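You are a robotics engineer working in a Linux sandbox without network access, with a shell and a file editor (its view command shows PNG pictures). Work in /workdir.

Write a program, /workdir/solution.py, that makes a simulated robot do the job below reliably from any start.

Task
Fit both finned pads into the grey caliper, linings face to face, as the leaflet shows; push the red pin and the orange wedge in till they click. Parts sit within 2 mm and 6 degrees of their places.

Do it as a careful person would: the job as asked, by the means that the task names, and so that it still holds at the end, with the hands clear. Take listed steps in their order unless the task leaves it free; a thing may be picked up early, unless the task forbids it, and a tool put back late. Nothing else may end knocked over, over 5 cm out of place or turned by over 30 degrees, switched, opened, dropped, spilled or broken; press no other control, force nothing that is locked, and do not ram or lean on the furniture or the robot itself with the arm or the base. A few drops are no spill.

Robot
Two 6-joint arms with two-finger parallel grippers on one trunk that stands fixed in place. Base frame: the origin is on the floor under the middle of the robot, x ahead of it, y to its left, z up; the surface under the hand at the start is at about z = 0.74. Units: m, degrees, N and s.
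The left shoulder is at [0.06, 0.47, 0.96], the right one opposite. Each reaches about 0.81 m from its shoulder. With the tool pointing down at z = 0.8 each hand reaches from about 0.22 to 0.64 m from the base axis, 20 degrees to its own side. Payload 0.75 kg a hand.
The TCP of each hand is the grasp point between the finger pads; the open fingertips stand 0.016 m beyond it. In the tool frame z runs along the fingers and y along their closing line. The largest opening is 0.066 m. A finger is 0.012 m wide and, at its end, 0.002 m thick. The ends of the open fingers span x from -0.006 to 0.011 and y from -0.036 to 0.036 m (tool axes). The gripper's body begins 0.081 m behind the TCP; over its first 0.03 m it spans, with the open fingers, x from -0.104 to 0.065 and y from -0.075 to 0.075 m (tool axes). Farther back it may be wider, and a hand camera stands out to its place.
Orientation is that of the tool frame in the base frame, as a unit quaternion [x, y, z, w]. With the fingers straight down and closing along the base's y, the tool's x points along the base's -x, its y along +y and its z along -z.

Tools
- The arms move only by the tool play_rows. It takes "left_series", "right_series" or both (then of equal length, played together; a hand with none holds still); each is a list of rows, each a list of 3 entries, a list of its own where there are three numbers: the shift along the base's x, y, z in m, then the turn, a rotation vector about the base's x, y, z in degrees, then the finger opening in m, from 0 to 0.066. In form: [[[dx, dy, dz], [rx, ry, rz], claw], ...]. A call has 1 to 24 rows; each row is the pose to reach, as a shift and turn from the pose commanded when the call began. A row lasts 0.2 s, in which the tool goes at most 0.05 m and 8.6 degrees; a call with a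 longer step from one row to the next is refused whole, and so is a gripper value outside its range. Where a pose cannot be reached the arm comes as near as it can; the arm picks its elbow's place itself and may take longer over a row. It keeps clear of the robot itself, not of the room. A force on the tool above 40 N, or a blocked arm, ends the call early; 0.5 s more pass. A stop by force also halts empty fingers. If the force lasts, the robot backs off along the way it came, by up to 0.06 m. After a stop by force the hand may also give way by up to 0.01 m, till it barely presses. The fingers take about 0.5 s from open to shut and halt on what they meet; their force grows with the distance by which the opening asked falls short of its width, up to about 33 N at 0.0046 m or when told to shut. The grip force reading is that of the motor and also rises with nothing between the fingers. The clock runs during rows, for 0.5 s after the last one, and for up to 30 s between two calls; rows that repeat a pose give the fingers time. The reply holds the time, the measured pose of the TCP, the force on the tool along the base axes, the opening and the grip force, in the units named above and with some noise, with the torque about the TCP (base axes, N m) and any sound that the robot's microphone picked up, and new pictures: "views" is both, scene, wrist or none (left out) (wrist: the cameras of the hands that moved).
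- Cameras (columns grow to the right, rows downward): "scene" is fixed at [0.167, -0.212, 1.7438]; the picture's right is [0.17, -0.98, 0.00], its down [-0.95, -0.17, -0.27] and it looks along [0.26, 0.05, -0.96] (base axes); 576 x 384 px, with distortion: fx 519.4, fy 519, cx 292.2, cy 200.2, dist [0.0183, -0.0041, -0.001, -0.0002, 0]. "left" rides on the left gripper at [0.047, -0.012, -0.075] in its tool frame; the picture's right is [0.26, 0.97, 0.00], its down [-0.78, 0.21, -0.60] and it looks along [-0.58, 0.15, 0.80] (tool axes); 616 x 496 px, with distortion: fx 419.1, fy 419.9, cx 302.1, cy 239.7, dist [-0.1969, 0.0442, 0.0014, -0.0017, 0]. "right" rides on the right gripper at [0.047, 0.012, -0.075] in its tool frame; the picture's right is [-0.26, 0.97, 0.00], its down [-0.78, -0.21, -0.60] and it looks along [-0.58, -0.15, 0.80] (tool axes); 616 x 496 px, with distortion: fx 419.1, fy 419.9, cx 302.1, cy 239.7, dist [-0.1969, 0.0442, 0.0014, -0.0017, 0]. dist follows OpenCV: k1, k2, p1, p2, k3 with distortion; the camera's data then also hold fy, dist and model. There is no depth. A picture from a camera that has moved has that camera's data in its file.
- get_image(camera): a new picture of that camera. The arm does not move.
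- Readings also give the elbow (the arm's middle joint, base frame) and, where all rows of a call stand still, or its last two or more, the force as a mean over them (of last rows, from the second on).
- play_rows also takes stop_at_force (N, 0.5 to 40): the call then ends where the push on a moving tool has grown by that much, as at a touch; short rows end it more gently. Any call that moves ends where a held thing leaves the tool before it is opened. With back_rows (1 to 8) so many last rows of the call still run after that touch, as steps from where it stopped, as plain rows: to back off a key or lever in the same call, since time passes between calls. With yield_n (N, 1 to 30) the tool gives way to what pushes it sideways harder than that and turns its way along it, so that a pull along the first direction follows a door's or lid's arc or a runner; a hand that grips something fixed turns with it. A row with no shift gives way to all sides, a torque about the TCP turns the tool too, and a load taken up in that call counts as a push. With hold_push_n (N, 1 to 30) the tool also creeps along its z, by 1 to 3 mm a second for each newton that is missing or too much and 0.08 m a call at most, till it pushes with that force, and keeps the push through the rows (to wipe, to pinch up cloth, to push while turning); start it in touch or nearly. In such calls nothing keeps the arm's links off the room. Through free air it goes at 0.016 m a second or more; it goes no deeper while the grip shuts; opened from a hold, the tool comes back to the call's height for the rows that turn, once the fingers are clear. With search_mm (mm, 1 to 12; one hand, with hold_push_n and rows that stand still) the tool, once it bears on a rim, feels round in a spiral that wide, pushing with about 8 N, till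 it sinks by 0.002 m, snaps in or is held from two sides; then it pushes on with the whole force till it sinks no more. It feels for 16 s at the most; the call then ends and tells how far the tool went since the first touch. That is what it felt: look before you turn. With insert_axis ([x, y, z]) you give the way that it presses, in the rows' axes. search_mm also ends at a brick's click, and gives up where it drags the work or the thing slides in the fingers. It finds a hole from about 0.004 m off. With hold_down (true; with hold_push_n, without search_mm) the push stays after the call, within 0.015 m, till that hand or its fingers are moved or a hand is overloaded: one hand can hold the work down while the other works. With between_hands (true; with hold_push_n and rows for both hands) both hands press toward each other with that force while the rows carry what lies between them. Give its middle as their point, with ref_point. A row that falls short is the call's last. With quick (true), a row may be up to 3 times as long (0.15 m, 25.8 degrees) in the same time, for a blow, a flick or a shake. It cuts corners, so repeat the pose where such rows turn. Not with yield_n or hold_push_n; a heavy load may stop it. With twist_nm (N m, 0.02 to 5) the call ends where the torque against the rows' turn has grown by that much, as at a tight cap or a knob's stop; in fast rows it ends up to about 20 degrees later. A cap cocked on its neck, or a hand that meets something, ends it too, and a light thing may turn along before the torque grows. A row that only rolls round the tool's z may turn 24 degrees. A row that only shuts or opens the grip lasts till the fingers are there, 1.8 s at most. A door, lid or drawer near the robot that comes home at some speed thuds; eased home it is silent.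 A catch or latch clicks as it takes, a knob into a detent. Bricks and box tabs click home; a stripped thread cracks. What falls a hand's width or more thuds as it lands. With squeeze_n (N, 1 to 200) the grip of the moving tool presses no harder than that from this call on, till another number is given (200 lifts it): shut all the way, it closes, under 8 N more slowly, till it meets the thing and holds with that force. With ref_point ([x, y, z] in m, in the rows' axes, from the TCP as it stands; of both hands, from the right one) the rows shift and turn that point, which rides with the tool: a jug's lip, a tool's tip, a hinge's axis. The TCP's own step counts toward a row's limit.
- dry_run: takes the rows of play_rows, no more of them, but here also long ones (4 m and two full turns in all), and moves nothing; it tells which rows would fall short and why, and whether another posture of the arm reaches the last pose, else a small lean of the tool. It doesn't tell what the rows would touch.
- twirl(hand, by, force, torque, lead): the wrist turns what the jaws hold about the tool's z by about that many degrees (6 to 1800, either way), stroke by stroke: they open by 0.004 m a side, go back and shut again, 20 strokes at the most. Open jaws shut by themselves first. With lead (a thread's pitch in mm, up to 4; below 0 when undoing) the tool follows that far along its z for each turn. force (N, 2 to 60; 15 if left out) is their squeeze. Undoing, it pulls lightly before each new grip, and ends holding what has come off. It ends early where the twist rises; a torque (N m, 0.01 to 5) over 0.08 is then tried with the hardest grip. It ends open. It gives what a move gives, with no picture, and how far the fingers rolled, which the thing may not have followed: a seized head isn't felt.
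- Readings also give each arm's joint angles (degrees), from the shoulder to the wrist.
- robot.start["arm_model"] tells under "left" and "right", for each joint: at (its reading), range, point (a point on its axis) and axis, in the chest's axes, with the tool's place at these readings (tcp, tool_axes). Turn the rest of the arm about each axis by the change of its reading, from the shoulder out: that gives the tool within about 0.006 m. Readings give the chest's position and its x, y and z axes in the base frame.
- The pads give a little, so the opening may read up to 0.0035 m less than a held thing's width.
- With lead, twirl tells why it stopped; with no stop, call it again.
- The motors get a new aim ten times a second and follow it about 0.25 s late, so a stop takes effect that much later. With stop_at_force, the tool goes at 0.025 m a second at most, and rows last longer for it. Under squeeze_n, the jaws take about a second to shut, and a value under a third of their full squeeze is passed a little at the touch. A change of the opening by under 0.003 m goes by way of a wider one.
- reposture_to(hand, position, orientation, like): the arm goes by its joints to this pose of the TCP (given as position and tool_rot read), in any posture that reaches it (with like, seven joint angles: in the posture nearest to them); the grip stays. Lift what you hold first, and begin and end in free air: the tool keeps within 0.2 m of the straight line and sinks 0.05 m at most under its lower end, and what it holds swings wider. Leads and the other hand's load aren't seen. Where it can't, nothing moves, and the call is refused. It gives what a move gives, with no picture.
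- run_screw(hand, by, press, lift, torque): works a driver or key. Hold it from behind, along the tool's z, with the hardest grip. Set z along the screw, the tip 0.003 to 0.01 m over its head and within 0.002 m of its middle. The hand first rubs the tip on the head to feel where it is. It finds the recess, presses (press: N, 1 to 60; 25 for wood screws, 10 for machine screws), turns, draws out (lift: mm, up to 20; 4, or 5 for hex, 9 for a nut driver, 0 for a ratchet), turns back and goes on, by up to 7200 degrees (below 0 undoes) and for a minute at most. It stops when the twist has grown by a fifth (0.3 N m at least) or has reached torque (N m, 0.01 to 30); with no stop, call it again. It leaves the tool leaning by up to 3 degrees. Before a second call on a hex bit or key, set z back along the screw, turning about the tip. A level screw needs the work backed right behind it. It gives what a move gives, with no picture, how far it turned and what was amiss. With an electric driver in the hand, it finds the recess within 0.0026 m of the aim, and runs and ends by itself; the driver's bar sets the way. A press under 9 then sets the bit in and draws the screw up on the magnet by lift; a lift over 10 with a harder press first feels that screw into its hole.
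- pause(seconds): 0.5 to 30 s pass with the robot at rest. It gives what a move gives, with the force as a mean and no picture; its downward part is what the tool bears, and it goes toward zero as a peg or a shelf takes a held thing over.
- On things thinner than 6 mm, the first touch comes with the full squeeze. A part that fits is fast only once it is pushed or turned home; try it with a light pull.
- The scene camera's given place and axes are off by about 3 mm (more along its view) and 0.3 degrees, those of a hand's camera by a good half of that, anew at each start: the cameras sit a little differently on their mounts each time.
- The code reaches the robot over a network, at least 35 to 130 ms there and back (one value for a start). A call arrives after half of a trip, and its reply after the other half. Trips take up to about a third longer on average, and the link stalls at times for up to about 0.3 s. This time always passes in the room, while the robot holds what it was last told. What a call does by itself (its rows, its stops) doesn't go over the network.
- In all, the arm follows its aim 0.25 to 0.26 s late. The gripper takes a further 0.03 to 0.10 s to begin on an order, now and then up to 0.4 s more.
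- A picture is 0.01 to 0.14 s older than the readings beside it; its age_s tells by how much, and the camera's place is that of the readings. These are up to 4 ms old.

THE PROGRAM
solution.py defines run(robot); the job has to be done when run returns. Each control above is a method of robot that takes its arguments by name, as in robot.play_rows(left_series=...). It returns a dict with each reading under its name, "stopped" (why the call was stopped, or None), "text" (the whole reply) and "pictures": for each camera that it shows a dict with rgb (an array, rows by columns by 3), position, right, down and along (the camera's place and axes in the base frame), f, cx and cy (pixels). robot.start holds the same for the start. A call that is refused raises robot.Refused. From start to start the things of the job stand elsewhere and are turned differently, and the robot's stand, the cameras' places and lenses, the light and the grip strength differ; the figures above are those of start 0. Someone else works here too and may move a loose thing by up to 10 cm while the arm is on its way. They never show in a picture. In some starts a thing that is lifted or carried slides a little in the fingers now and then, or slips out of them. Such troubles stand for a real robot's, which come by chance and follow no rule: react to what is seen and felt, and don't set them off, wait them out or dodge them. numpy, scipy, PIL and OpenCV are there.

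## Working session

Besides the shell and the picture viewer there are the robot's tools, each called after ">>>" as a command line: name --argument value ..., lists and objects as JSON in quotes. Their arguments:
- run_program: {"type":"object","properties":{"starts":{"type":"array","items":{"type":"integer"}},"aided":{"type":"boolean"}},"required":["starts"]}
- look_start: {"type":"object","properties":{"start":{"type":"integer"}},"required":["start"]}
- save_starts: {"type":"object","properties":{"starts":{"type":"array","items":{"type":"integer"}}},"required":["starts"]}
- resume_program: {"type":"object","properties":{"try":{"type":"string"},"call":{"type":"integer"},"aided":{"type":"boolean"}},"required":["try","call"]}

Start 0 reads:
t: 0.0
left_position: [0.2906, 0.0029, 1.0547]
left_tool_rot: [0.001, 1.0, 0.007, -0.003]
left_wrist_force: [-1.2, 1.7, -0.1]
left_torque: [-0.03, 0.02, -0.03]
left_width: 0.066
left_finger_force: 0.0
left_joint angles: [63.8, 42.3, 0.0, 25.7, 0.0, 112.9, 63.6]
left_elbow: [0.1691, 0.2491, 1.142]
right_position: [0.3783, -0.3929, 1.0633]
right_tool_rot: [0.0, 1.0, -0.002, -0.005]
right_wrist_force: [0.1, 0.1, -0.3]
right_torque: [0.01, 0.04, 0.02]
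right_width: 0.066
right_finger_force: 0.0
right_joint angles: [13.7, -5.6, 0.0, 95.9, 0.0, 90.4, 13.6]
right_elbow: [0.089, -0.463, 1.264]
chest position: [0.0001, -0.0001, 0.9601]
chest axes: [[1.0, 0.0, 0.0], [0.0, 1.0, 0.0], [0.0, 0.0, 1.0]]
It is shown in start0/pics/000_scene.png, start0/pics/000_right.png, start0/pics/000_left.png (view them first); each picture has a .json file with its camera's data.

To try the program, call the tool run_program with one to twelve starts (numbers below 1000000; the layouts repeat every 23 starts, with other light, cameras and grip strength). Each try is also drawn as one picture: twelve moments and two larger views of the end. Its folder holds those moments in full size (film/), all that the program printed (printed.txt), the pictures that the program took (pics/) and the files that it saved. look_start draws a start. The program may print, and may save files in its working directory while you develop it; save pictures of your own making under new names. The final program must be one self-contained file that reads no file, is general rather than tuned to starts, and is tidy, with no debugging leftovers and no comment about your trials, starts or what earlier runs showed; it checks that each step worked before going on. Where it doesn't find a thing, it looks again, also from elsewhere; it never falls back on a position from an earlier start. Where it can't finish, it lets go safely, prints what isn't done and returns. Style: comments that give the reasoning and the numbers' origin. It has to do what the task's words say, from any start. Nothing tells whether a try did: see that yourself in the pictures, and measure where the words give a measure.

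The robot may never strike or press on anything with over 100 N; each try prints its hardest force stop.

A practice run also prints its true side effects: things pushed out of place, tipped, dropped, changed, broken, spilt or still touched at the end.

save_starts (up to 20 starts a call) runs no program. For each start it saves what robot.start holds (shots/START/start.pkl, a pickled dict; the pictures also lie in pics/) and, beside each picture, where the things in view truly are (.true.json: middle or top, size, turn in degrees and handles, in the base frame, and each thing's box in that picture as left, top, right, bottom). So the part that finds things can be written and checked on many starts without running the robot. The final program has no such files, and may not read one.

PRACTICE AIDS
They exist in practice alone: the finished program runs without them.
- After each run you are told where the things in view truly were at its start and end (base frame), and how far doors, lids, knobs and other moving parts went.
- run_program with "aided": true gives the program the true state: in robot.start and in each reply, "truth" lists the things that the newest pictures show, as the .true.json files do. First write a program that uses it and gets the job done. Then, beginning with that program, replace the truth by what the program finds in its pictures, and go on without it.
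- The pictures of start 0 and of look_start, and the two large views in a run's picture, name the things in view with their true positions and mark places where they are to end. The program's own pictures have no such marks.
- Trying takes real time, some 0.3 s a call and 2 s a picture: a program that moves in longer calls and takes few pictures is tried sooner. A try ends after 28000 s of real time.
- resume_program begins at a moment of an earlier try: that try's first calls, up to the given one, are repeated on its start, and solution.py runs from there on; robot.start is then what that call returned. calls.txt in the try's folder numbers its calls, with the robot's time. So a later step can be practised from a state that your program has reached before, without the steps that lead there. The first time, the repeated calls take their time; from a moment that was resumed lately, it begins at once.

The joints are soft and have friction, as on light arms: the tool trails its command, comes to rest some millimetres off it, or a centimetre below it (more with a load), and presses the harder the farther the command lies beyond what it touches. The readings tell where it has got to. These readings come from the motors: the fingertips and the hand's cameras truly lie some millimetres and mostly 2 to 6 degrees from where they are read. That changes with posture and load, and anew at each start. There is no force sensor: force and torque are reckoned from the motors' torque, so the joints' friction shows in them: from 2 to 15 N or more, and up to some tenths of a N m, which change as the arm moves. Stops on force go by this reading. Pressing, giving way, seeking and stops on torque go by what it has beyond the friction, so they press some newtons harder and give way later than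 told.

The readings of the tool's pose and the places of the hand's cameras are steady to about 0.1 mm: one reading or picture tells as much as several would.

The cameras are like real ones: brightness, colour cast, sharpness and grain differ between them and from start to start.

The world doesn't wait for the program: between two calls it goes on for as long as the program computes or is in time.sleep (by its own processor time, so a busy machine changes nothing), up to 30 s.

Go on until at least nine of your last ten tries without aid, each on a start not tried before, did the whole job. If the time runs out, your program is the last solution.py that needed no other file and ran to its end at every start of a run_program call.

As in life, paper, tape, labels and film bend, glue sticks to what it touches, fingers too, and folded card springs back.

```bash
cd /workdir; ls -laR . | head -50; cat start0/pics/*.json
```

```text
.:
total 16
drwxr-xr-x  4 agent agent 4096 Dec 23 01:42 .
drwxr-xr-x 22 root  root  4096 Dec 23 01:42 ..
drwxr-xr-x  2 agent agent 4096 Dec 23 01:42 pics
drwxr-xr-x  3 agent agent 4096 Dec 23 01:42 start0

./pics:
total 8
drwxr-xr-x 2 agent agent 4096 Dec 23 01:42 .
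drwxr-xr-x 4 agent agent 4096 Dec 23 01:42 ..

./start0:
total 12
drwxr-xr-x 3 agent agent 4096 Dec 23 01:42 .
drwxr-xr-x 4 agent agent 4096 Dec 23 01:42 ..
drwxr-xr-x 2 agent agent 4096 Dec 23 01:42 pics

./start0/pics:
total 1120
drwxr-xr-x 2 agent agent   4096 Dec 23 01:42 .
drwxr-xr-x 3 agent agent   4096 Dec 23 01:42 ..
-rw-r--r-- 1 agent agent    276 Jan  1  1970 000_left.json
-rw-r--r-- 1 agent agent 402512 Jan  1  1970 000_left.png
-rw-r--r-- 1 agent agent    276 Jan  1  1970 000_right.json
-rw-r--r-- 1 agent agent 395646 Jan  1  1970 000_right.png
-rw-r--r-- 1 agent agent    276 Jan  1  1970 000_scene.json
-rw-r--r-- 1 agent agent 320660 Jan  1  1970 000_scene.png
{"position": [0.2427, -0.0101, 1.1304], "right": [-0.255, 0.9669, 0.014], "down": [0.7784, 0.1967, 0.5961], "along": [0.5736, 0.1629, -0.8028], "f": 419.1, "cx": 302.1, "cy": 239.7, "fy": 419.9, "dist": [-0.1969, 0.0442, 0.0014, -0.0017, 0], "model": "radial", "age_s": 0.027}{"position": [0.3327, -0.38, 1.1393], "right": [0.2563, 0.9666, -0.005], "down": [0.7808, -0.2039, 0.5906], "along": [0.5698, -0.1553, -0.807], "f": 419.1, "cx": 302.1, "cy": 239.7, "fy": 419.9, "dist": [-0.1969, 0.0442, 0.0014, -0.0017, 0], "model": "radial", "age_s": 0.032}{"position": [0.167, -0.212, 1.7438], "right": [0.1745, -0.9847, 0.0], "down": [-0.9488, -0.1681, -0.2673], "along": [0.2632, 0.0466, -0.9636], "f": 519.4, "cx": 292.2, "cy": 200.2, "fy": 519.0, "dist": [0.0183, -0.0041, -0.001, -0.0002, 0], "model": "radial", "age_s": 0.022}
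```

View /workdir/start0/pics/000_scene.png

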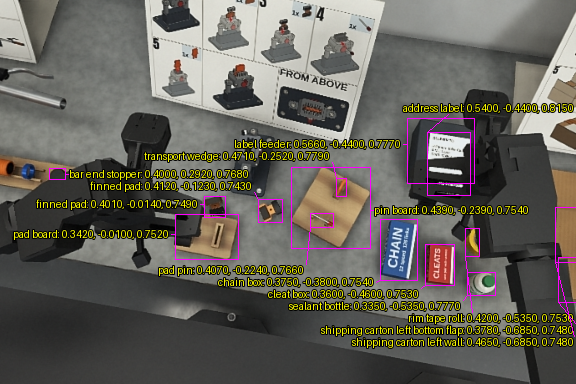

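View /workdir/start0/pics/000_right.png

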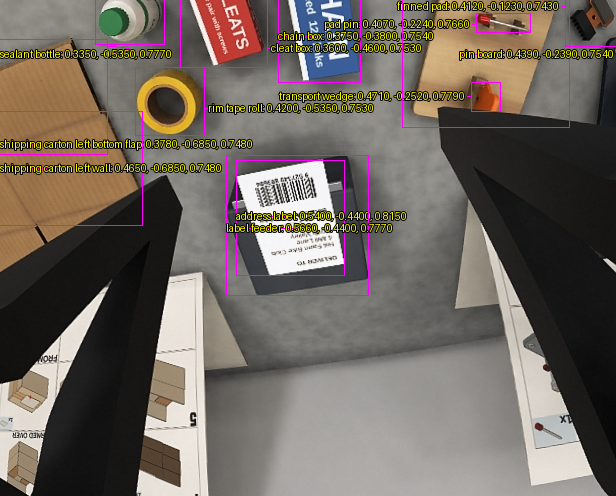

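View /workdir/start0/pics/000_left.png

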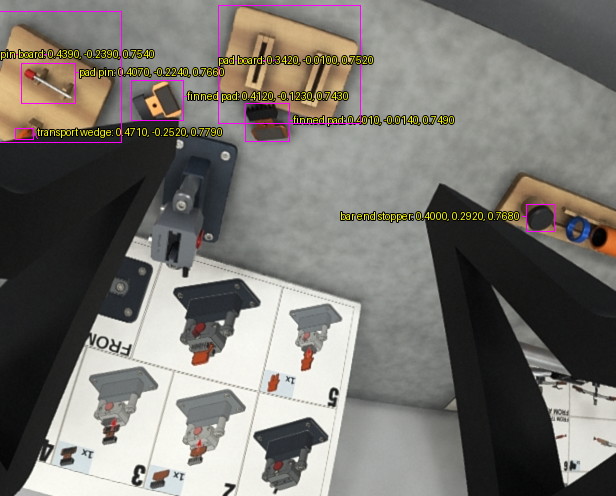

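>>> save_starts --starts '[0,1,2,3,4,5,6,7,8,9,10,11,12,13,14,15,16,17,18,19]'

```text
shots/0: start.pkl, pics/000_scene.true.json, pics/000_right.true.json, pics/000_left.true.json
shots/1: start.pkl, pics/000_scene.true.json, pics/000_right.true.json, pics/000_left.true.json
shots/2: start.pkl, pics/000_scene.true.json, pics/000_right.true.json, pics/000_left.true.json
shots/3: start.pkl, pics/000_scene.true.json, pics/000_right.true.json, pics/000_left.true.json
shots/4: start.pkl, pics/000_scene.true.json, pics/000_right.true.json, pics/000_left.true.json
shots/5: start.pkl, pics/000_scene.true.json, pics/000_right.true.json, pics/000_left.true.json
shots/6: start.pkl, pics/000_scene.true.json, pics/000_right.true.json, pics/000_left.true.json
shots/7: start.pkl, pics/000_scene.true.json, pics/000_right.true.json, pics/000_left.true.json
shots/8: start.pkl, pics/000_scene.true.json, pics/000_right.true.json, pics/000_left.true.json
shots/9: start.pkl, pics/000_scene.true.json, pics/000_right.true.json, pics/000_left.true.json
shots/10: start.pkl, pics/000_scene.true.json, pics/000_right.true.json, pics/000_left.true.json
shots/11: start.pkl, pics/000_scene.true.json, pics/000_right.true.json, pics/000_left.true.json
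shots/12: start.pkl, pics/000_scene.true.json, pics/000_right.true.json, pics/000_left.true.json
shots/13: start.pkl, pics/000_scene.true.json, pics/000_right.true.json, pics/000_left.true.json
shots/14: start.pkl, pics/000_scene.true.json, pics/000_right.true.json, pics/000_left.true.json
shots/15: start.pkl, pics/000_scene.true.json, pics/000_right.true.json, pics/000_left.true.json
shots/16: start.pkl, pics/000_scene.true.json, pics/000_right.true.json, pics/000_left.true.json
shots/17: start.pkl, pics/000_scene.true.json, pics/000_right.true.json, pics/000_left.true.json
shots/18: start.pkl, pics/000_scene.true.json, pics/000_right.true.json, pics/000_left.true.json
shots/19: start.pkl, pics/000_scene.true.json, pics/000_right.true.json, pics/000_left.true.json
```

```bash
cd /workdir; nproc; free -g; python3 -c "import sys,cv2,scipy,numpy; print(sys.version,cv2.__version__,scipy.__version__,numpy.__version__)"; pip list 2>/dev/null; which gcc g++ clang
```

```text
2
               total        used        free      shared  buff/cache   available
Mem:               3           0           3           0           0           3
Swap:              0           0           0
3.13.15 (main, Aug  5 2026, 12:25:43) [GCC 15.3.0] 4.12.0 1.16.1 2.3.5which: no gcc in (/usr/local/sbin:/usr/local/bin:/usr/sbin:/usr/bin:/sbin:/bin)
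which: no g++ in (/usr/local/sbin:/usr/local/bin:/usr/sbin:/usr/bin:/sbin:/bin)
which: no clang in (/usr/local/sbin:/usr/local/bin:/usr/sbin:/usr/bin:/sbin:/bin)
```

```bash
cd /workdir; ls shots/0 shots/0/pics; cat shots/0/pics/000_scene.true.json; python3 -c "
import pickle
d=pickle.load(open('shots/0/start.pkl','rb'))
for k,v in d.items():
    if k!='pictures': print(k,':',v)
for k,v in d['pictures'].items():
    print(k,{a:b for a,b in v.items() if a!='rgb'})
"
```

```text
shots/0:
pics
start.pkl

shots/0/pics:
000_left.json
000_left.png
000_left.true.json
000_right.json
000_right.png
000_right.true.json
000_scene.json
000_scene.png
000_scene.true.json
{"time_s": 0.0, "things": [{"name": "finned pad", "centre": [0.412, -0.123, 0.743], "size": [0.011, 0.036, 0.039], "yaw": -56.0, "tilt": 76, "foot_top_z": [0.733, 0.753], "box": [258, 199, 282, 222]}, {"name": "finned pad", "centre": [0.401, -0.014, 0.749], "size": [0.011, 0.036, 0.039], "yaw": 179.0, "tilt": 69, "foot_top_z": [0.733, 0.765], "box": [204, 196, 225, 217]}, {"name": "pad pin", "centre": [0.407, -0.224, 0.766], "size": [0.008, 0.008, 0.05], "yaw": -5.0, "tilt": 90, "foot_top_z": [0.762, 0.77], "box": [310, 213, 333, 227]}, {"name": "transport wedge", "centre": [0.471, -0.252, 0.779], "size": [0.005, 0.036, 0.055], "yaw": -109.0, "tilt": 2, "foot_top_z": [0.752, 0.807], "box": [336, 178, 346, 196]}, {"name": "address label", "centre": [0.54, -0.44, 0.815], "size": [0.076, 0.114, 0.0], "yaw": -90.0, "tilt": 0, "foot_top_z": [0.814, 0.816], "box": [427, 132, 470, 195]}, {"name": "chain box", "centre": [0.375, -0.38, 0.754], "size": [0.105, 0.05, 0.028], "yaw": -2.0, "tilt": 0, "foot_top_z": [0.74, 0.768], "box": [380, 219, 417, 280]}, {"name": "pad board", "centre": [0.342, -0.01, 0.752], "size": [0.11, 0.08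, 0.024], "yaw": -91.0, "tilt": 0, "foot_top_z": [0.74, 0.764], "box": [175, 214, 238, 259]}, {"name": "cleat box", "centre": [0.36, -0.46, 0.753], "size": [0.07, 0.045, 0.026], "yaw": 3.0, "tilt": 0, "foot_top_z": [0.74, 0.766], "box": [425, 244, 454, 285]}, {"name": "sealant bottle", "centre": [0.335, -0.535, 0.777], "size": [0.036, 0.036, 0.074], "yaw": -90.0, "tilt": 0, "foot_top_z": [0.74, 0.814], "box": [467, 272, 495, 295]}, {"name": "rim tape roll", "centre": [0.42, -0.535, 0.753], "size": [0.056, 0.056, 0.027], "yaw": -90.0, "tilt": 0, "foot_top_z": [0.74, 0.767], "box": [465, 228, 479, 256]}, {"name": "label feeder", "centre": [0.566, -0.44, 0.777], "size": [0.12, 0.118, 0.075], "yaw": -90.0, "tilt": 0, "foot_top_z": [0.74, 0.815], "box": [407, 118, 474, 183]}, {"name": "pin board", "centre": [0.439, -0.239, 0.754], "size": [0.11, 0.13, 0.028], "yaw": -109.0, "tilt": 0, "foot_top_z": [0.74, 0.768], "box": [291, 167, 370, 248]}, {"name": "bar end stopper", "centre": [0.4, 0.292, 0.768], "size": [0.03, 0.03, 0.027], "yaw": -90.0, "tilt": 0, "foot_top_z": [0.755, 0.782], "box": [49, 168, 65, 179]}, {"name": "shipping carton left bottom flap", "centre": [0.378, -0.685, 0.748], "handles": [[0.348, -0.709, 0.749]], "moves": "turns", "axis": [0.0, -1.0, 0.03], "pivot": [0.416, -0.685, 0.748], "now": 0.0, "shut_open": [90.0, 0.0], "box": [558, 257, 594, 302]}, {"name": "shipping carton left wall", "centre": [0.465, -0.685, 0.748], "moves": "turns", "axis": [-1.0, 0.0, 0.0], "pivot": [0.465, -0.76, 0.749], "now": 2.0, "shut_open": [90.0, 0.0], "box": [555, 207, 594, 262]}]}stopped : None
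text : t: 0.0
left_position: [0.2906, 0.0029, 1.0547]
left_tool_rot: [0.001, 1.0, 0.007, -0.003]
left_wrist_force: [-1.2, 1.7, -0.1]
left_torque: [-0.03, 0.02, -0.03]
left_width: 0.066
left_finger_force: 0.0
left_joint angles: [63.8, 42.3, 0.0, 25.7, 0.0, 112.9, 63.6]
left_elbow: [0.1691, 0.2491, 1.142]
right_position: [0.3783, -0.3929, 1.0633]
right_tool_rot: [0.0, 1.0, -0.002, -0.005]
right_wrist_force: [0.1, 0.1, -0.3]
right_torque: [0.01, 0.04, 0.02]
right_width: 0.066
right_finger_force: 0.0
right_joint angles: [13.7, -5.6, 0.0, 95.9, 0.0, 90.4, 13.6]
right_elbow: [0.089, -0.463, 1.264]
chest position: [0.0001, -0.0001, 0.9601]
chest axes: [[1.0, 0.0, 0.0], [0.0, 1.0, 0.0], [0.0, 0.0, 1.0]]
t : 0.0
left_position : [0.2906, 0.0029, 1.0547]
left_tool_rot : [0.001, 1.0, 0.007, -0.003]
left_wrist_force : [-1.2, 1.7, -0.1]
left_torque : [-0.03, 0.02, -0.03]
left_width : 0.066
left_finger_force : 0.0
left_joint angles : [63.8, 42.3, 0.0, 25.7, 0.0, 112.9, 63.6]
left_elbow : [0.1691, 0.2491, 1.142]
right_position : [0.3783, -0.3929, 1.0633]
right_tool_rot : [0.0, 1.0, -0.002, -0.005]
right_wrist_force : [0.1, 0.1, -0.3]
right_torque : [0.01, 0.04, 0.02]
right_width : 0.066
right_finger_force : 0.0
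right_joint angles : [13.7, -5.6, 0.0, 95.9, 0.0, 90.4, 13.6]
right_elbow : [0.089, -0.463, 1.264]
chest position : [0.0001, -0.0001, 0.9601]
chest axes : [[1.0, 0.0, 0.0], [0.0, 1.0, 0.0], [0.0, 0.0, 1.0]]
arm_model : {'left': {'at': [63.77, 42.27, 0.0, 25.7, 0.0, 112.87, 63.63], 'range': [[-175.0, 175.0], [-104.0, 70.0], [0.0, 0.0], [2.0, 178.0], [-175.0, 175.0], [-105.0, 126.0], [-175.0, 175.0]], 'point': [[0.06, 0.47, -0.0481], [0.06, 0.47, 0.0], [0.06, 0.47, 0.0], [0.1687, 0.2495, 0.182], [0.2506, 0.0832, 0.257], [0.2916, 0.0, 0.2945], [0.2909, 0.0014, 0.1898]], 'axis': [[0.0, 0.0, -1.0], [0.897, 0.442, 0.0], [0.0, 0.0, 0.0], [0.897, 0.442, 0.0], [-0.4098, 0.8315, -0.3751], [0.897, 0.442, 0.0], [0.0065, -0.0132, 0.9999]], 'slides': [False, False, False, False, False, False, False], 'tcp': [0.2904, 0.0027, 0.0948], 'tool_axes': [[-1.0, 0.0015, 0.0057], [0.0016, 0.9999, 0.0132], [-0.0057, 0.0132, -0.9999]]}, 'right': {'at': [13.66, -5.64, 0.0, 95.88, -0.01, 90.38, 13.65], 'range': [[-175.0, 175.0], [-104.0, 70.0], [0.0, 0.0], [2.0, 178.0], [-175.0, 175.0], [-105.0, 126.0], [-175.0, 175.0]], 'point': [[0.06, -0.47, -0.048], [0.06, -0.47, 0.0], [0.06, -0.47, 0.0], [0.089, -0.463, 0.3044], [0.2833, -0.4157, 0.3035], [0.3805, -0.3921, 0.3031], [0.3794, -0.3924, 0.1984]], 'axis': [[0.0, 0.0, 1.0], [-0.2361, 0.9717, 0.0], [0.0, 0.0, 0.0], [-0.2361, 0.9717, 0.0], [0.9717, 0.2361, -0.0043], [-0.2361, 0.9717, -0.0002], [-0.0107, -0.0028, -0.9999]], 'slides': [False, False, False, False, False, False, False], 'tcp': [0.3784, -0.3927, 0.1034], 'tool_axes': [[-1.0, 0.0006, 0.0099], [0.0006, 1.0, -0.0028], [-0.0099, -0.0028, -0.9999]]}}
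scene {'position': array([ 0.167 , -0.212 ,  1.7438]), 'right': array([ 0.1745, -0.9847,  0.    ]), 'down': array([-0.9488, -0.1681, -0.2673]), 'along': array([ 0.2632,  0.0466, -0.9636]), 'f': 519.4, 'cx': 292.2, 'cy': 200.2, 'fy': 519.0, 'dist': array([ 0.0183, -0.0041, -0.001 , -0.0002,  0.    ]), 'model': 'radial', 'age_s': 0.022}
right {'position': array([ 0.3327, -0.38  ,  1.1393]), 'right': array([ 0.2563,  0.9666, -0.005 ]), 'down': array([ 0.7808, -0.2039,  0.5906]), 'along': array([ 0.5698, -0.1553, -0.807 ]), 'f': 419.1, 'cx': 302.1, 'cy': 239.7, 'fy': 419.9, 'dist': array([-0.1969,  0.0442,  0.0014, -0.0017,  0.    ]), 'model': 'radial', 'age_s': 0.032}
left {'position': array([ 0.2427, -0.0101,  1.1304]), 'right': array([-0.255 ,  0.9669,  0.014 ]), 'down': array([0.7784, 0.1967, 0.5961]), 'along': array([ 0.5736,  0.1629, -0.8028]), 'f': 419.1, 'cx': 302.1, 'cy': 239.7, 'fy': 419.9, 'dist': array([-0.1969,  0.0442,  0.0014, -0.0017,  0.    ]), 'model': 'radial', 'age_s': 0.027}
```

>>> save_starts --starts '[20,21,22]'

```text
shots/20: start.pkl, pics/000_scene.true.json, pics/000_right.true.json, pics/000_left.true.json
shots/21: start.pkl, pics/000_scene.true.json, pics/000_right.true.json, pics/000_left.true.json
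shots/22: start.pkl, pics/000_scene.true.json, pics/000_right.true.json, pics/000_left.true.json
```

```bash
cd /workdir; mkdir -p v; cat > summ.py <<'E'
import json,pickle,numpy as np
from PIL import Image
for s in range(23):
    T={}
    for c in ['scene','left','right']:
        for t in json.load(open(f'shots/{s}/pics/000_{c}.true.json'))['things']:
            T[(t['name'],tuple(t['centre']))]=t
    d=pickle.load(open(f'shots/{s}/start.pkl','rb'))
    print(s,d['left_position'],d['right_position'],d['pictures']['scene']['position'])
    for k,t in sorted(T.items()):
        if t['name'] in ('finned pad','pad pin','transport wedge','pad board','pin board') or 'calip' in t['name']:
            print('   ',t['name'],t['centre'],t.get('size'),t.get('yaw'),t.get('tilt'),t.get('foot_top_z'))
for k in range(4):
    im=Image.new('RGB',(576*3,384*2))
    for i in range(6):
        s=k*6+i
        if s<23:
            d=pickle.load(open(f'shots/{s}/start.pkl','rb'))
            im.paste(Image.fromarray(d['pictures']['scene']['rgb']),(i%3*576,i//3*384))
    im.save(f'v/sc{k}.png')
E
python3 summ.py
```

```text
0 [0.2906, 0.0029, 1.0547] [0.3783, -0.3929, 1.0633] [ 0.167  -0.212   1.7438]
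    finned pad [0.401, -0.014, 0.749] [0.011, 0.036, 0.039] 179.0 69 [0.733, 0.765]
    finned pad [0.412, -0.123, 0.743] [0.011, 0.036, 0.039] -56.0 76 [0.733, 0.753]
    pad board [0.342, -0.01, 0.752] [0.11, 0.08, 0.024] -91.0 0 [0.74, 0.764]
    pad pin [0.407, -0.224, 0.766] [0.008, 0.008, 0.05] -5.0 90 [0.762, 0.77]
    pin board [0.439, -0.239, 0.754] [0.11, 0.13, 0.028] -109.0 0 [0.74, 0.768]
    transport wedge [0.471, -0.252, 0.779] [0.005, 0.036, 0.055] -109.0 2 [0.752, 0.807]
1 [0.3213, 0.15, 1.0442] [0.3315, -0.1248, 1.0401] [0.156  0.1635 1.7617]
    finned pad [0.359, 0.049, 0.743] [0.011, 0.036, 0.039] 180.0 76 [0.733, 0.753]
    finned pad [0.497, 0.204, 0.743] [0.011, 0.036, 0.039] 157.0 76 [0.733, 0.753]
    pad board [0.313, 0.12, 0.752] [0.11, 0.08, 0.024] -120.0 0 [0.74, 0.764]
    pad pin [0.293, -0.063, 0.766] [0.008, 0.008, 0.05] 22.0 90 [0.762, 0.77]
    pin board [0.328, -0.062, 0.754] [0.11, 0.13, 0.028] -82.0 0 [0.74, 0.768]
    transport wedge [0.363, -0.058, 0.779] [0.005, 0.036, 0.055] -82.0 2 [0.752, 0.807]
2 [0.3268, 0.1372, 1.0554] [0.3668, -0.2006, 1.02] [-0.0682 -0.1898  2.0046]
    finned pad [0.312, 0.078, 0.743] [0.011, 0.036, 0.039] -24.0 76 [0.733, 0.753]
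    finned pad [0.401, 0.208, 0.751] [0.011, 0.036, 0.039] -118.0 53 [0.734, 0.768]
    pad board [0.39, 0.14, 0.752] [0.11, 0.08, 0.024] -81.0 0 [0.74, 0.764]
    pad pin [0.389, -0.174, 0.766] [0.008, 0.008, 0.05] -22.0 90 [0.762, 0.77]
    pin board [0.415, -0.198, 0.754] [0.11, 0.13, 0.028] -126.0 0 [0.74, 0.768]
    transport wedge [0.443, -0.219, 0.779] [0.005, 0.036, 0.055] -126.0 2 [0.752, 0.807]
3 [0.3487, 0.0618, 1.0336] [0.2986, -0.1902, 1.1133] [-0.0538  0.1637  2.0108]
    finned pad [0.382, 0.002, 0.743] [0.011, 0.036, 0.039] -125.0 76 [0.733, 0.753]
    finned pad [0.423, 0.094, 0.743] [0.011, 0.036, 0.039] 121.0 76 [0.733, 0.753]
    pad board [0.361, 0.08, 0.752] [0.11, 0.08, 0.024] -70.0 0 [0.74, 0.764]
    pad pin [0.332, -0.153, 0.766] [0.008, 0.008, 0.05] -2.0 90 [0.762, 0.77]
    pin board [0.364, -0.166, 0.754] [0.11, 0.13, 0.028] -106.0 0 [0.74, 0.768]
    transport wedge [0.398, -0.177, 0.779] [0.005, 0.036, 0.055] -106.0 2 [0.752, 0.807]
4 [0.2641, 0.1206, 1.0699] [0.3353, -0.112, 0.9991] [0.1657 0.1683 1.7361]
    finned pad [0.321, 0.258, 0.743] [0.011, 0.036, 0.039] 164.0 76 [0.733, 0.753]
    finned pad [0.42, -0.005, 0.749] [0.011, 0.036, 0.039] 92.0 59 [0.734, 0.763]
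    pad board [0.4, 0.165, 0.752] [0.11, 0.08, 0.024] -90.0 0 [0.74, 0.764]
    pad pin [0.388, -0.111, 0.766] [0.008, 0.008, 0.05] 24.0 90 [0.762, 0.77]
    pin board [0.424, -0.109, 0.754] [0.11, 0.13, 0.028] -80.0 0 [0.74, 0.768]
    transport wedge [0.458, -0.103, 0.779] [0.005, 0.036, 0.055] -80.0 2 [0.752, 0.807]
5 [0.288, 0.0394, 1.0545] [0.3582, -0.2166, 1.056] [ 0.0396 -0.0818  1.6781]
    finned pad [0.328, 0.058, 0.743] [0.011, 0.036, 0.039] 118.0 76 [0.733, 0.753]
    finned pad [0.509, 0.05, 0.743] [0.011, 0.036, 0.039] -51.0 76 [0.733, 0.753]
    pad board [0.4, 0.065, 0.752] [0.11, 0.08, 0.024] -90.0 0 [0.74, 0.764]
    pad pin [0.367, -0.245, 0.766] [0.008, 0.008, 0.05] 4.0 90 [0.762, 0.77]
    pin board [0.401, -0.255, 0.754] [0.11, 0.13, 0.028] -100.0 0 [0.74, 0.768]
    transport wedge [0.435, -0.262, 0.779] [0.005, 0.036, 0.055] -100.0 2 [0.752, 0.807]
6 [0.4015, 0.2457, 1.0381] [0.324, -0.1428, 1.0637] [-1.0990e-01 -9.0000e-04  2.0244e+00]
    finned pad [0.293, -0.039, 0.743] [0.011, 0.036, 0.039] -173.0 76 [0.733, 0.753]
    finned pad [0.456, 0.273, 0.743] [0.011, 0.036, 0.039] 124.0 76 [0.733, 0.753]
    pad board [0.4, 0.215, 0.752] [0.11, 0.08, 0.024] -90.0 0 [0.74, 0.764]
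    pad pin [0.393, -0.069, 0.766] [0.008, 0.008, 0.05] 10.0 90 [0.762, 0.77]
    pin board [0.428, -0.075, 0.754] [0.11, 0.13, 0.028] -93.0 0 [0.74, 0.768]
    transport wedge [0.463, -0.077, 0.779] [0.005, 0.036, 0.055] -93.0 2 [0.752, 0.807]
7 [0.3328, 0.1197, 0.9988] [0.3439, -0.2384, 1.0997] [ 0.0468 -0.142   1.6883]
    finned pad [0.298, -0.014, 0.743] [0.011, 0.036, 0.039] 175.0 76 [0.733, 0.753]
    finned pad [0.398, 0.163, 0.743] [0.011, 0.036, 0.039] 69.0 76 [0.733, 0.753]
    pad board [0.4, 0.065, 0.752] [0.11, 0.08, 0.024] -90.0 0 [0.74, 0.764]
    pad pin [0.268, -0.139, 0.766] [0.008, 0.008, 0.05] 32.0 90 [0.762, 0.77]
    pin board [0.302, -0.131, 0.754] [0.11, 0.13, 0.028] -71.0 0 [0.74, 0.768]
    transport wedge [0.335, -0.121, 0.779] [0.005, 0.036, 0.055] -71.0 2 [0.752, 0.807]
8 [0.3207, 0.1513, 1.0218] [0.3298, -0.1293, 1.0566] [0.1497 0.0816 1.7175]
    finned pad [0.459, -0.057, 0.743] [0.011, 0.036, 0.039] -39.0 76 [0.733, 0.753]
    finned pad [0.489, 0.159, 0.743] [0.011, 0.036, 0.039] 89.0 76 [0.733, 0.753]
    pad board [0.4, 0.165, 0.752] [0.11, 0.08, 0.024] -90.0 0 [0.74, 0.764]
    pad pin [0.307, -0.1, 0.766] [0.008, 0.008, 0.05] 3.0 90 [0.762, 0.77]
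    pin board [0.34, -0.11, 0.754] [0.11, 0.13, 0.028] -101.0 0 [0.74, 0.768]
    transport wedge [0.374, -0.118, 0.779] [0.005, 0.036, 0.055] -101.0 2 [0.752, 0.807]
9 [0.3161, 0.1606, 1.0314] [0.2831, -0.0637, 1.0654] [0.1742 0.1836 1.7347]
    finned pad [0.304, 0.25, 0.75] [0.011, 0.036, 0.039] -53.0 80 [0.733, 0.766]
    finned pad [0.433, 0.015, 0.743] [0.011, 0.036, 0.039] -64.0 76 [0.733, 0.753]
    pad board [0.335, 0.206, 0.752] [0.11, 0.08, 0.024] -125.0 0 [0.74, 0.764]
    pad pin [0.339, -0.063, 0.766] [0.008, 0.008, 0.05] -10.0 90 [0.762, 0.77]
    pin board [0.369, -0.08, 0.754] [0.11, 0.13, 0.028] -114.0 0 [0.74, 0.768]
    transport wedge [0.401, -0.095, 0.779] [0.005, 0.036, 0.055] -114.0 2 [0.752, 0.807]
10 [0.3474, 0.0682, 0.9974] [0.3191, -0.2704, 1.1281] [ 0.2006 -0.0044  1.7238]
    finned pad [0.401, -0.057, 0.743] [0.011, 0.036, 0.039] 150.0 76 [0.733, 0.753]
    finned pad [0.481, -0.062, 0.743] [0.011, 0.036, 0.039] -94.0 76 [0.733, 0.753]
    pad board [0.45, 0.015, 0.752] [0.11, 0.08, 0.024] -90.0 0 [0.74, 0.764]
    pad pin [0.315, -0.189, 0.766] [0.008, 0.008, 0.05] 20.0 90 [0.762, 0.77]
    pin board [0.351, -0.189, 0.754] [0.11, 0.13, 0.028] -84.0 0 [0.74, 0.768]
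    transport wedge [0.385, -0.187, 0.779] [0.005, 0.036, 0.055] -84.0 2 [0.752, 0.807]
11 [0.3133, 0.1661, 1.1003] [0.3425, -0.0896, 0.9988] [0.2224 0.2085 1.7384]
    finned pad [0.315, -0.007, 0.743] [0.011, 0.036, 0.039] -90.0 76 [0.733, 0.753]
    finned pad [0.476, 0.31, 0.743] [0.011, 0.036, 0.039] -99.0 76 [0.733, 0.753]
    pad board [0.45, 0.215, 0.752] [0.11, 0.08, 0.024] -90.0 0 [0.74, 0.764]
    pad pin [0.389, -0.032, 0.766] [0.008, 0.008, 0.05] 15.0 90 [0.762, 0.77]
    pin board [0.424, -0.035, 0.754] [0.11, 0.13, 0.028] -89.0 0 [0.74, 0.768]
    transport wedge [0.459, -0.035, 0.779] [0.005, 0.036, 0.055] -89.0 2 [0.752, 0.807]
12 [0.3972, 0.1963, 0.9992] [0.3368, -0.1084, 0.9986] [0.0369 0.0345 1.6905]
    finned pad [0.336, 0.207, 0.749] [0.011, 0.036, 0.039] -22.0 90 [0.739, 0.759]
    finned pad [0.466, 0.155, 0.743] [0.011, 0.036, 0.039] -96.0 76 [0.733, 0.753]
    pad board [0.38, 0.155, 0.752] [0.11, 0.08, 0.024] -88.0 0 [0.74, 0.764]
    pad pin [0.31, -0.186, 0.766] [0.008, 0.008, 0.05] 38.0 90 [0.762, 0.77]
    pin board [0.343, -0.175, 0.754] [0.11, 0.13, 0.028] -66.0 0 [0.74, 0.768]
    transport wedge [0.376, -0.161, 0.779] [0.005, 0.036, 0.055] -66.0 2 [0.752, 0.807]
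13 [0.3114, 0.1689, 1.0604] [0.3453, -0.0788, 0.9982] [0.0235 0.1448 1.6977]
    finned pad [0.341, 0.127, 0.743] [0.011, 0.036, 0.039] -61.0 76 [0.733, 0.753]
    finned pad [0.432, 0.297, 0.743] [0.011, 0.036, 0.039] -6.0 76 [0.733, 0.753]
    pad board [0.45, 0.215, 0.752] [0.11, 0.08, 0.024] -90.0 0 [0.74, 0.764]
    pad pin [0.366, -0.053, 0.766] [0.008, 0.008, 0.05] -20.0 90 [0.762, 0.77]
    pin board [0.393, -0.075, 0.754] [0.11, 0.13, 0.028] -124.0 0 [0.74, 0.768]
    transport wedge [0.422, -0.095, 0.779] [0.005, 0.036, 0.055] -124.0 2 [0.752, 0.807]
14 [0.3406, 0.0979, 0.9989] [0.263, -0.1217, 1.0952] [0.0437 0.1254 1.6641]
    finned pad [0.319, -0.014, 0.743] [0.011, 0.036, 0.039] 46.0 76 [0.733, 0.753]
    finned pad [0.342, 0.209, 0.743] [0.011, 0.036, 0.039] 81.0 76 [0.733, 0.753]
    pad board [0.4, 0.115, 0.752] [0.11, 0.08, 0.024] -90.0 0 [0.74, 0.764]
    pad pin [0.338, -0.168, 0.766] [0.008, 0.008, 0.05] 17.0 90 [0.762, 0.77]
    pin board [0.373, -0.17, 0.754] [0.11, 0.13, 0.028] -87.0 0 [0.74, 0.768]
    transport wedge [0.408, -0.169, 0.779] [0.005, 0.036, 0.055] -87.0 2 [0.752, 0.807]
15 [0.2829, 0.0641, 1.0731] [0.3717, -0.3036, 1.0659] [-0.3982  0.7806  1.3523]
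    finned pad [0.289, -0.149, 0.743] [0.011, 0.036, 0.039] -174.0 76 [0.733, 0.753]
    finned pad [0.351, 0.014, 0.743] [0.011, 0.036, 0.039] 43.0 76 [0.733, 0.753]
    pad board [0.4, 0.115, 0.752] [0.11, 0.08, 0.024] -90.0 0 [0.74, 0.764]
    pad pin [0.371, -0.125, 0.766] [0.008, 0.008, 0.05] 12.0 90 [0.762, 0.77]
    pin board [0.406, -0.13, 0.754] [0.11, 0.13, 0.028] -92.0 0 [0.74, 0.768]
    transport wedge [0.441, -0.132, 0.779] [0.005, 0.036, 0.055] -92.0 2 [0.752, 0.807]
16 [0.2893, 0.0232, 1.0632] [0.3057, -0.2855, 1.1076] [-0.0051 -0.041   2.0027]
    finned pad [0.386, -0.058, 0.743] [0.011, 0.036, 0.039] 130.0 76 [0.733, 0.753]
    finned pad [0.565, -0.248, 0.743] [0.011, 0.036, 0.039] -143.0 76 [0.733, 0.753]
    pad board [0.45, 0.015, 0.752] [0.11, 0.08, 0.024] -90.0 0 [0.74, 0.764]
    pad pin [0.43, -0.228, 0.766] [0.008, 0.008, 0.05] -14.0 90 [0.762, 0.77]
    pin board [0.459, -0.247, 0.754] [0.11, 0.13, 0.028] -118.0 0 [0.74, 0.768]
    transport wedge [0.49, -0.264, 0.779] [0.005, 0.036, 0.055] -118.0 2 [0.752, 0.807]
17 [0.3672, 0.2009, 1.0451] [0.323, -0.1447, 0.9999] [-0.0274  0.2639  2.0326]
    finned pad [0.456, -0.157, 0.743] [0.011, 0.036, 0.039] -68.0 76 [0.733, 0.753]
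    finned pad [0.469, 0.155, 0.743] [0.011, 0.036, 0.039] 149.0 76 [0.733, 0.753]
    pad board [0.399, 0.215, 0.752] [0.11, 0.08, 0.024] -90.0 0 [0.74, 0.764]
    pad pin [0.329, -0.028, 0.766] [0.008, 0.008, 0.05] 12.0 90 [0.762, 0.77]
    pin board [0.364, -0.033, 0.754] [0.11, 0.13, 0.028] -92.0 0 [0.74, 0.768]
    transport wedge [0.399, -0.035, 0.779] [0.005, 0.036, 0.055] -92.0 2 [0.752, 0.807]
18 [0.2896, -0.0102, 0.9973] [0.3605, -0.3594, 1.0834] [ 0.0435 -0.3035  1.6518]
    finned pad [0.332, -0.14, 0.743] [0.011, 0.036, 0.039] -167.0 76 [0.733, 0.753]
    finned pad [0.388, -0.024, 0.75] [0.011, 0.036, 0.039] 137.0 80 [0.733, 0.767]
    pad board [0.354, 0.034, 0.752] [0.11, 0.08, 0.024] -82.0 0 [0.74, 0.764]
    pad pin [0.335, -0.299, 0.766] [0.008, 0.008, 0.05] 27.0 90 [0.762, 0.77]
    pin board [0.37, -0.294, 0.754] [0.11, 0.13, 0.028] -77.0 0 [0.74, 0.768]
    transport wedge [0.404, -0.287, 0.779] [0.005, 0.036, 0.055] -77.0 2 [0.752, 0.807]
19 [0.3356, 0.2504, 1.031] [0.3408, -0.0948, 0.9985] [-0.044   0.0753  2.0392]
    finned pad [0.3, 0.168, 0.743] [0.011, 0.036, 0.039] 112.0 76 [0.733, 0.753]
    finned pad [0.495, 0.204, 0.743] [0.011, 0.036, 0.039] 104.0 76 [0.733, 0.753]
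    pad board [0.423, 0.242, 0.752] [0.11, 0.08, 0.024] -73.0 0 [0.74, 0.764]
    pad pin [0.341, -0.012, 0.766] [0.008, 0.008, 0.05] -6.0 90 [0.762, 0.77]
    pin board [0.373, -0.027, 0.754] [0.11, 0.13, 0.028] -110.0 0 [0.74, 0.768]
    transport wedge [0.406, -0.039, 0.779] [0.005, 0.036, 0.055] -110.0 2 [0.752, 0.807]
20 [0.3536, 0.004, 0.9962] [0.3791, -0.3141, 1.05] [0.0193 0.0712 2.0189]
    finned pad [0.314, -0.085, 0.743] [0.011, 0.036, 0.039] 148.0 76 [0.733, 0.753]
    finned pad [0.322, -0.01, 0.743] [0.011, 0.036, 0.039] 125.0 76 [0.733, 0.753]
    pad board [0.4, 0.015, 0.752] [0.11, 0.08, 0.024] -90.0 0 [0.74, 0.764]
    pad pin [0.42, -0.275, 0.766] [0.008, 0.008, 0.05] 15.0 90 [0.762, 0.77]
    pin board [0.455, -0.278, 0.754] [0.11, 0.13, 0.028] -89.0 0 [0.74, 0.768]
    transport wedge [0.49, -0.278, 0.779] [0.005, 0.036, 0.055] -89.0 2 [0.752, 0.807]
21 [0.335, 0.116, 0.9994] [0.3612, -0.2109, 1.0332] [0.1606 0.0135 1.7591]
    finned pad [0.36, 0.046, 0.743] [0.011, 0.036, 0.039] 156.0 76 [0.733, 0.753]
    finned pad [0.528, -0.078, 0.743] [0.011, 0.036, 0.039] -85.0 76 [0.733, 0.753]
    pad board [0.4, 0.215, 0.752] [0.11, 0.08, 0.024] -90.0 0 [0.74, 0.764]
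    pad pin [0.312, -0.056, 0.766] [0.008, 0.008, 0.05] -15.0 90 [0.762, 0.77]
    pin board [0.341, -0.076, 0.754] [0.11, 0.13, 0.028] -119.0 0 [0.74, 0.768]
    transport wedge [0.371, -0.093, 0.779] [0.005, 0.036, 0.055] -119.0 2 [0.752, 0.807]
22 [0.317, 0.2734, 1.1118] [0.3509, -0.0444, 0.9976] [0.0864 0.169  1.6966]
    finned pad [0.364, 0.289, 0.743] [0.011, 0.036, 0.039] -8.0 76 [0.733, 0.753]
    finned pad [0.521, 0.193, 0.743] [0.011, 0.036, 0.039] -46.0 76 [0.733, 0.753]
    pad board [0.45, 0.265, 0.752] [0.11, 0.08, 0.024] -90.0 0 [0.74, 0.764]
    pad pin [0.362, -0.026, 0.766] [0.008, 0.008, 0.05] 12.0 90 [0.762, 0.77]
    pin board [0.397, -0.031, 0.754] [0.11, 0.13, 0.028] -92.0 0 [0.74, 0.768]
    transport wedge [0.432, -0.033, 0.779] [0.005, 0.036, 0.055] -92.0 2 [0.752, 0.807]
```

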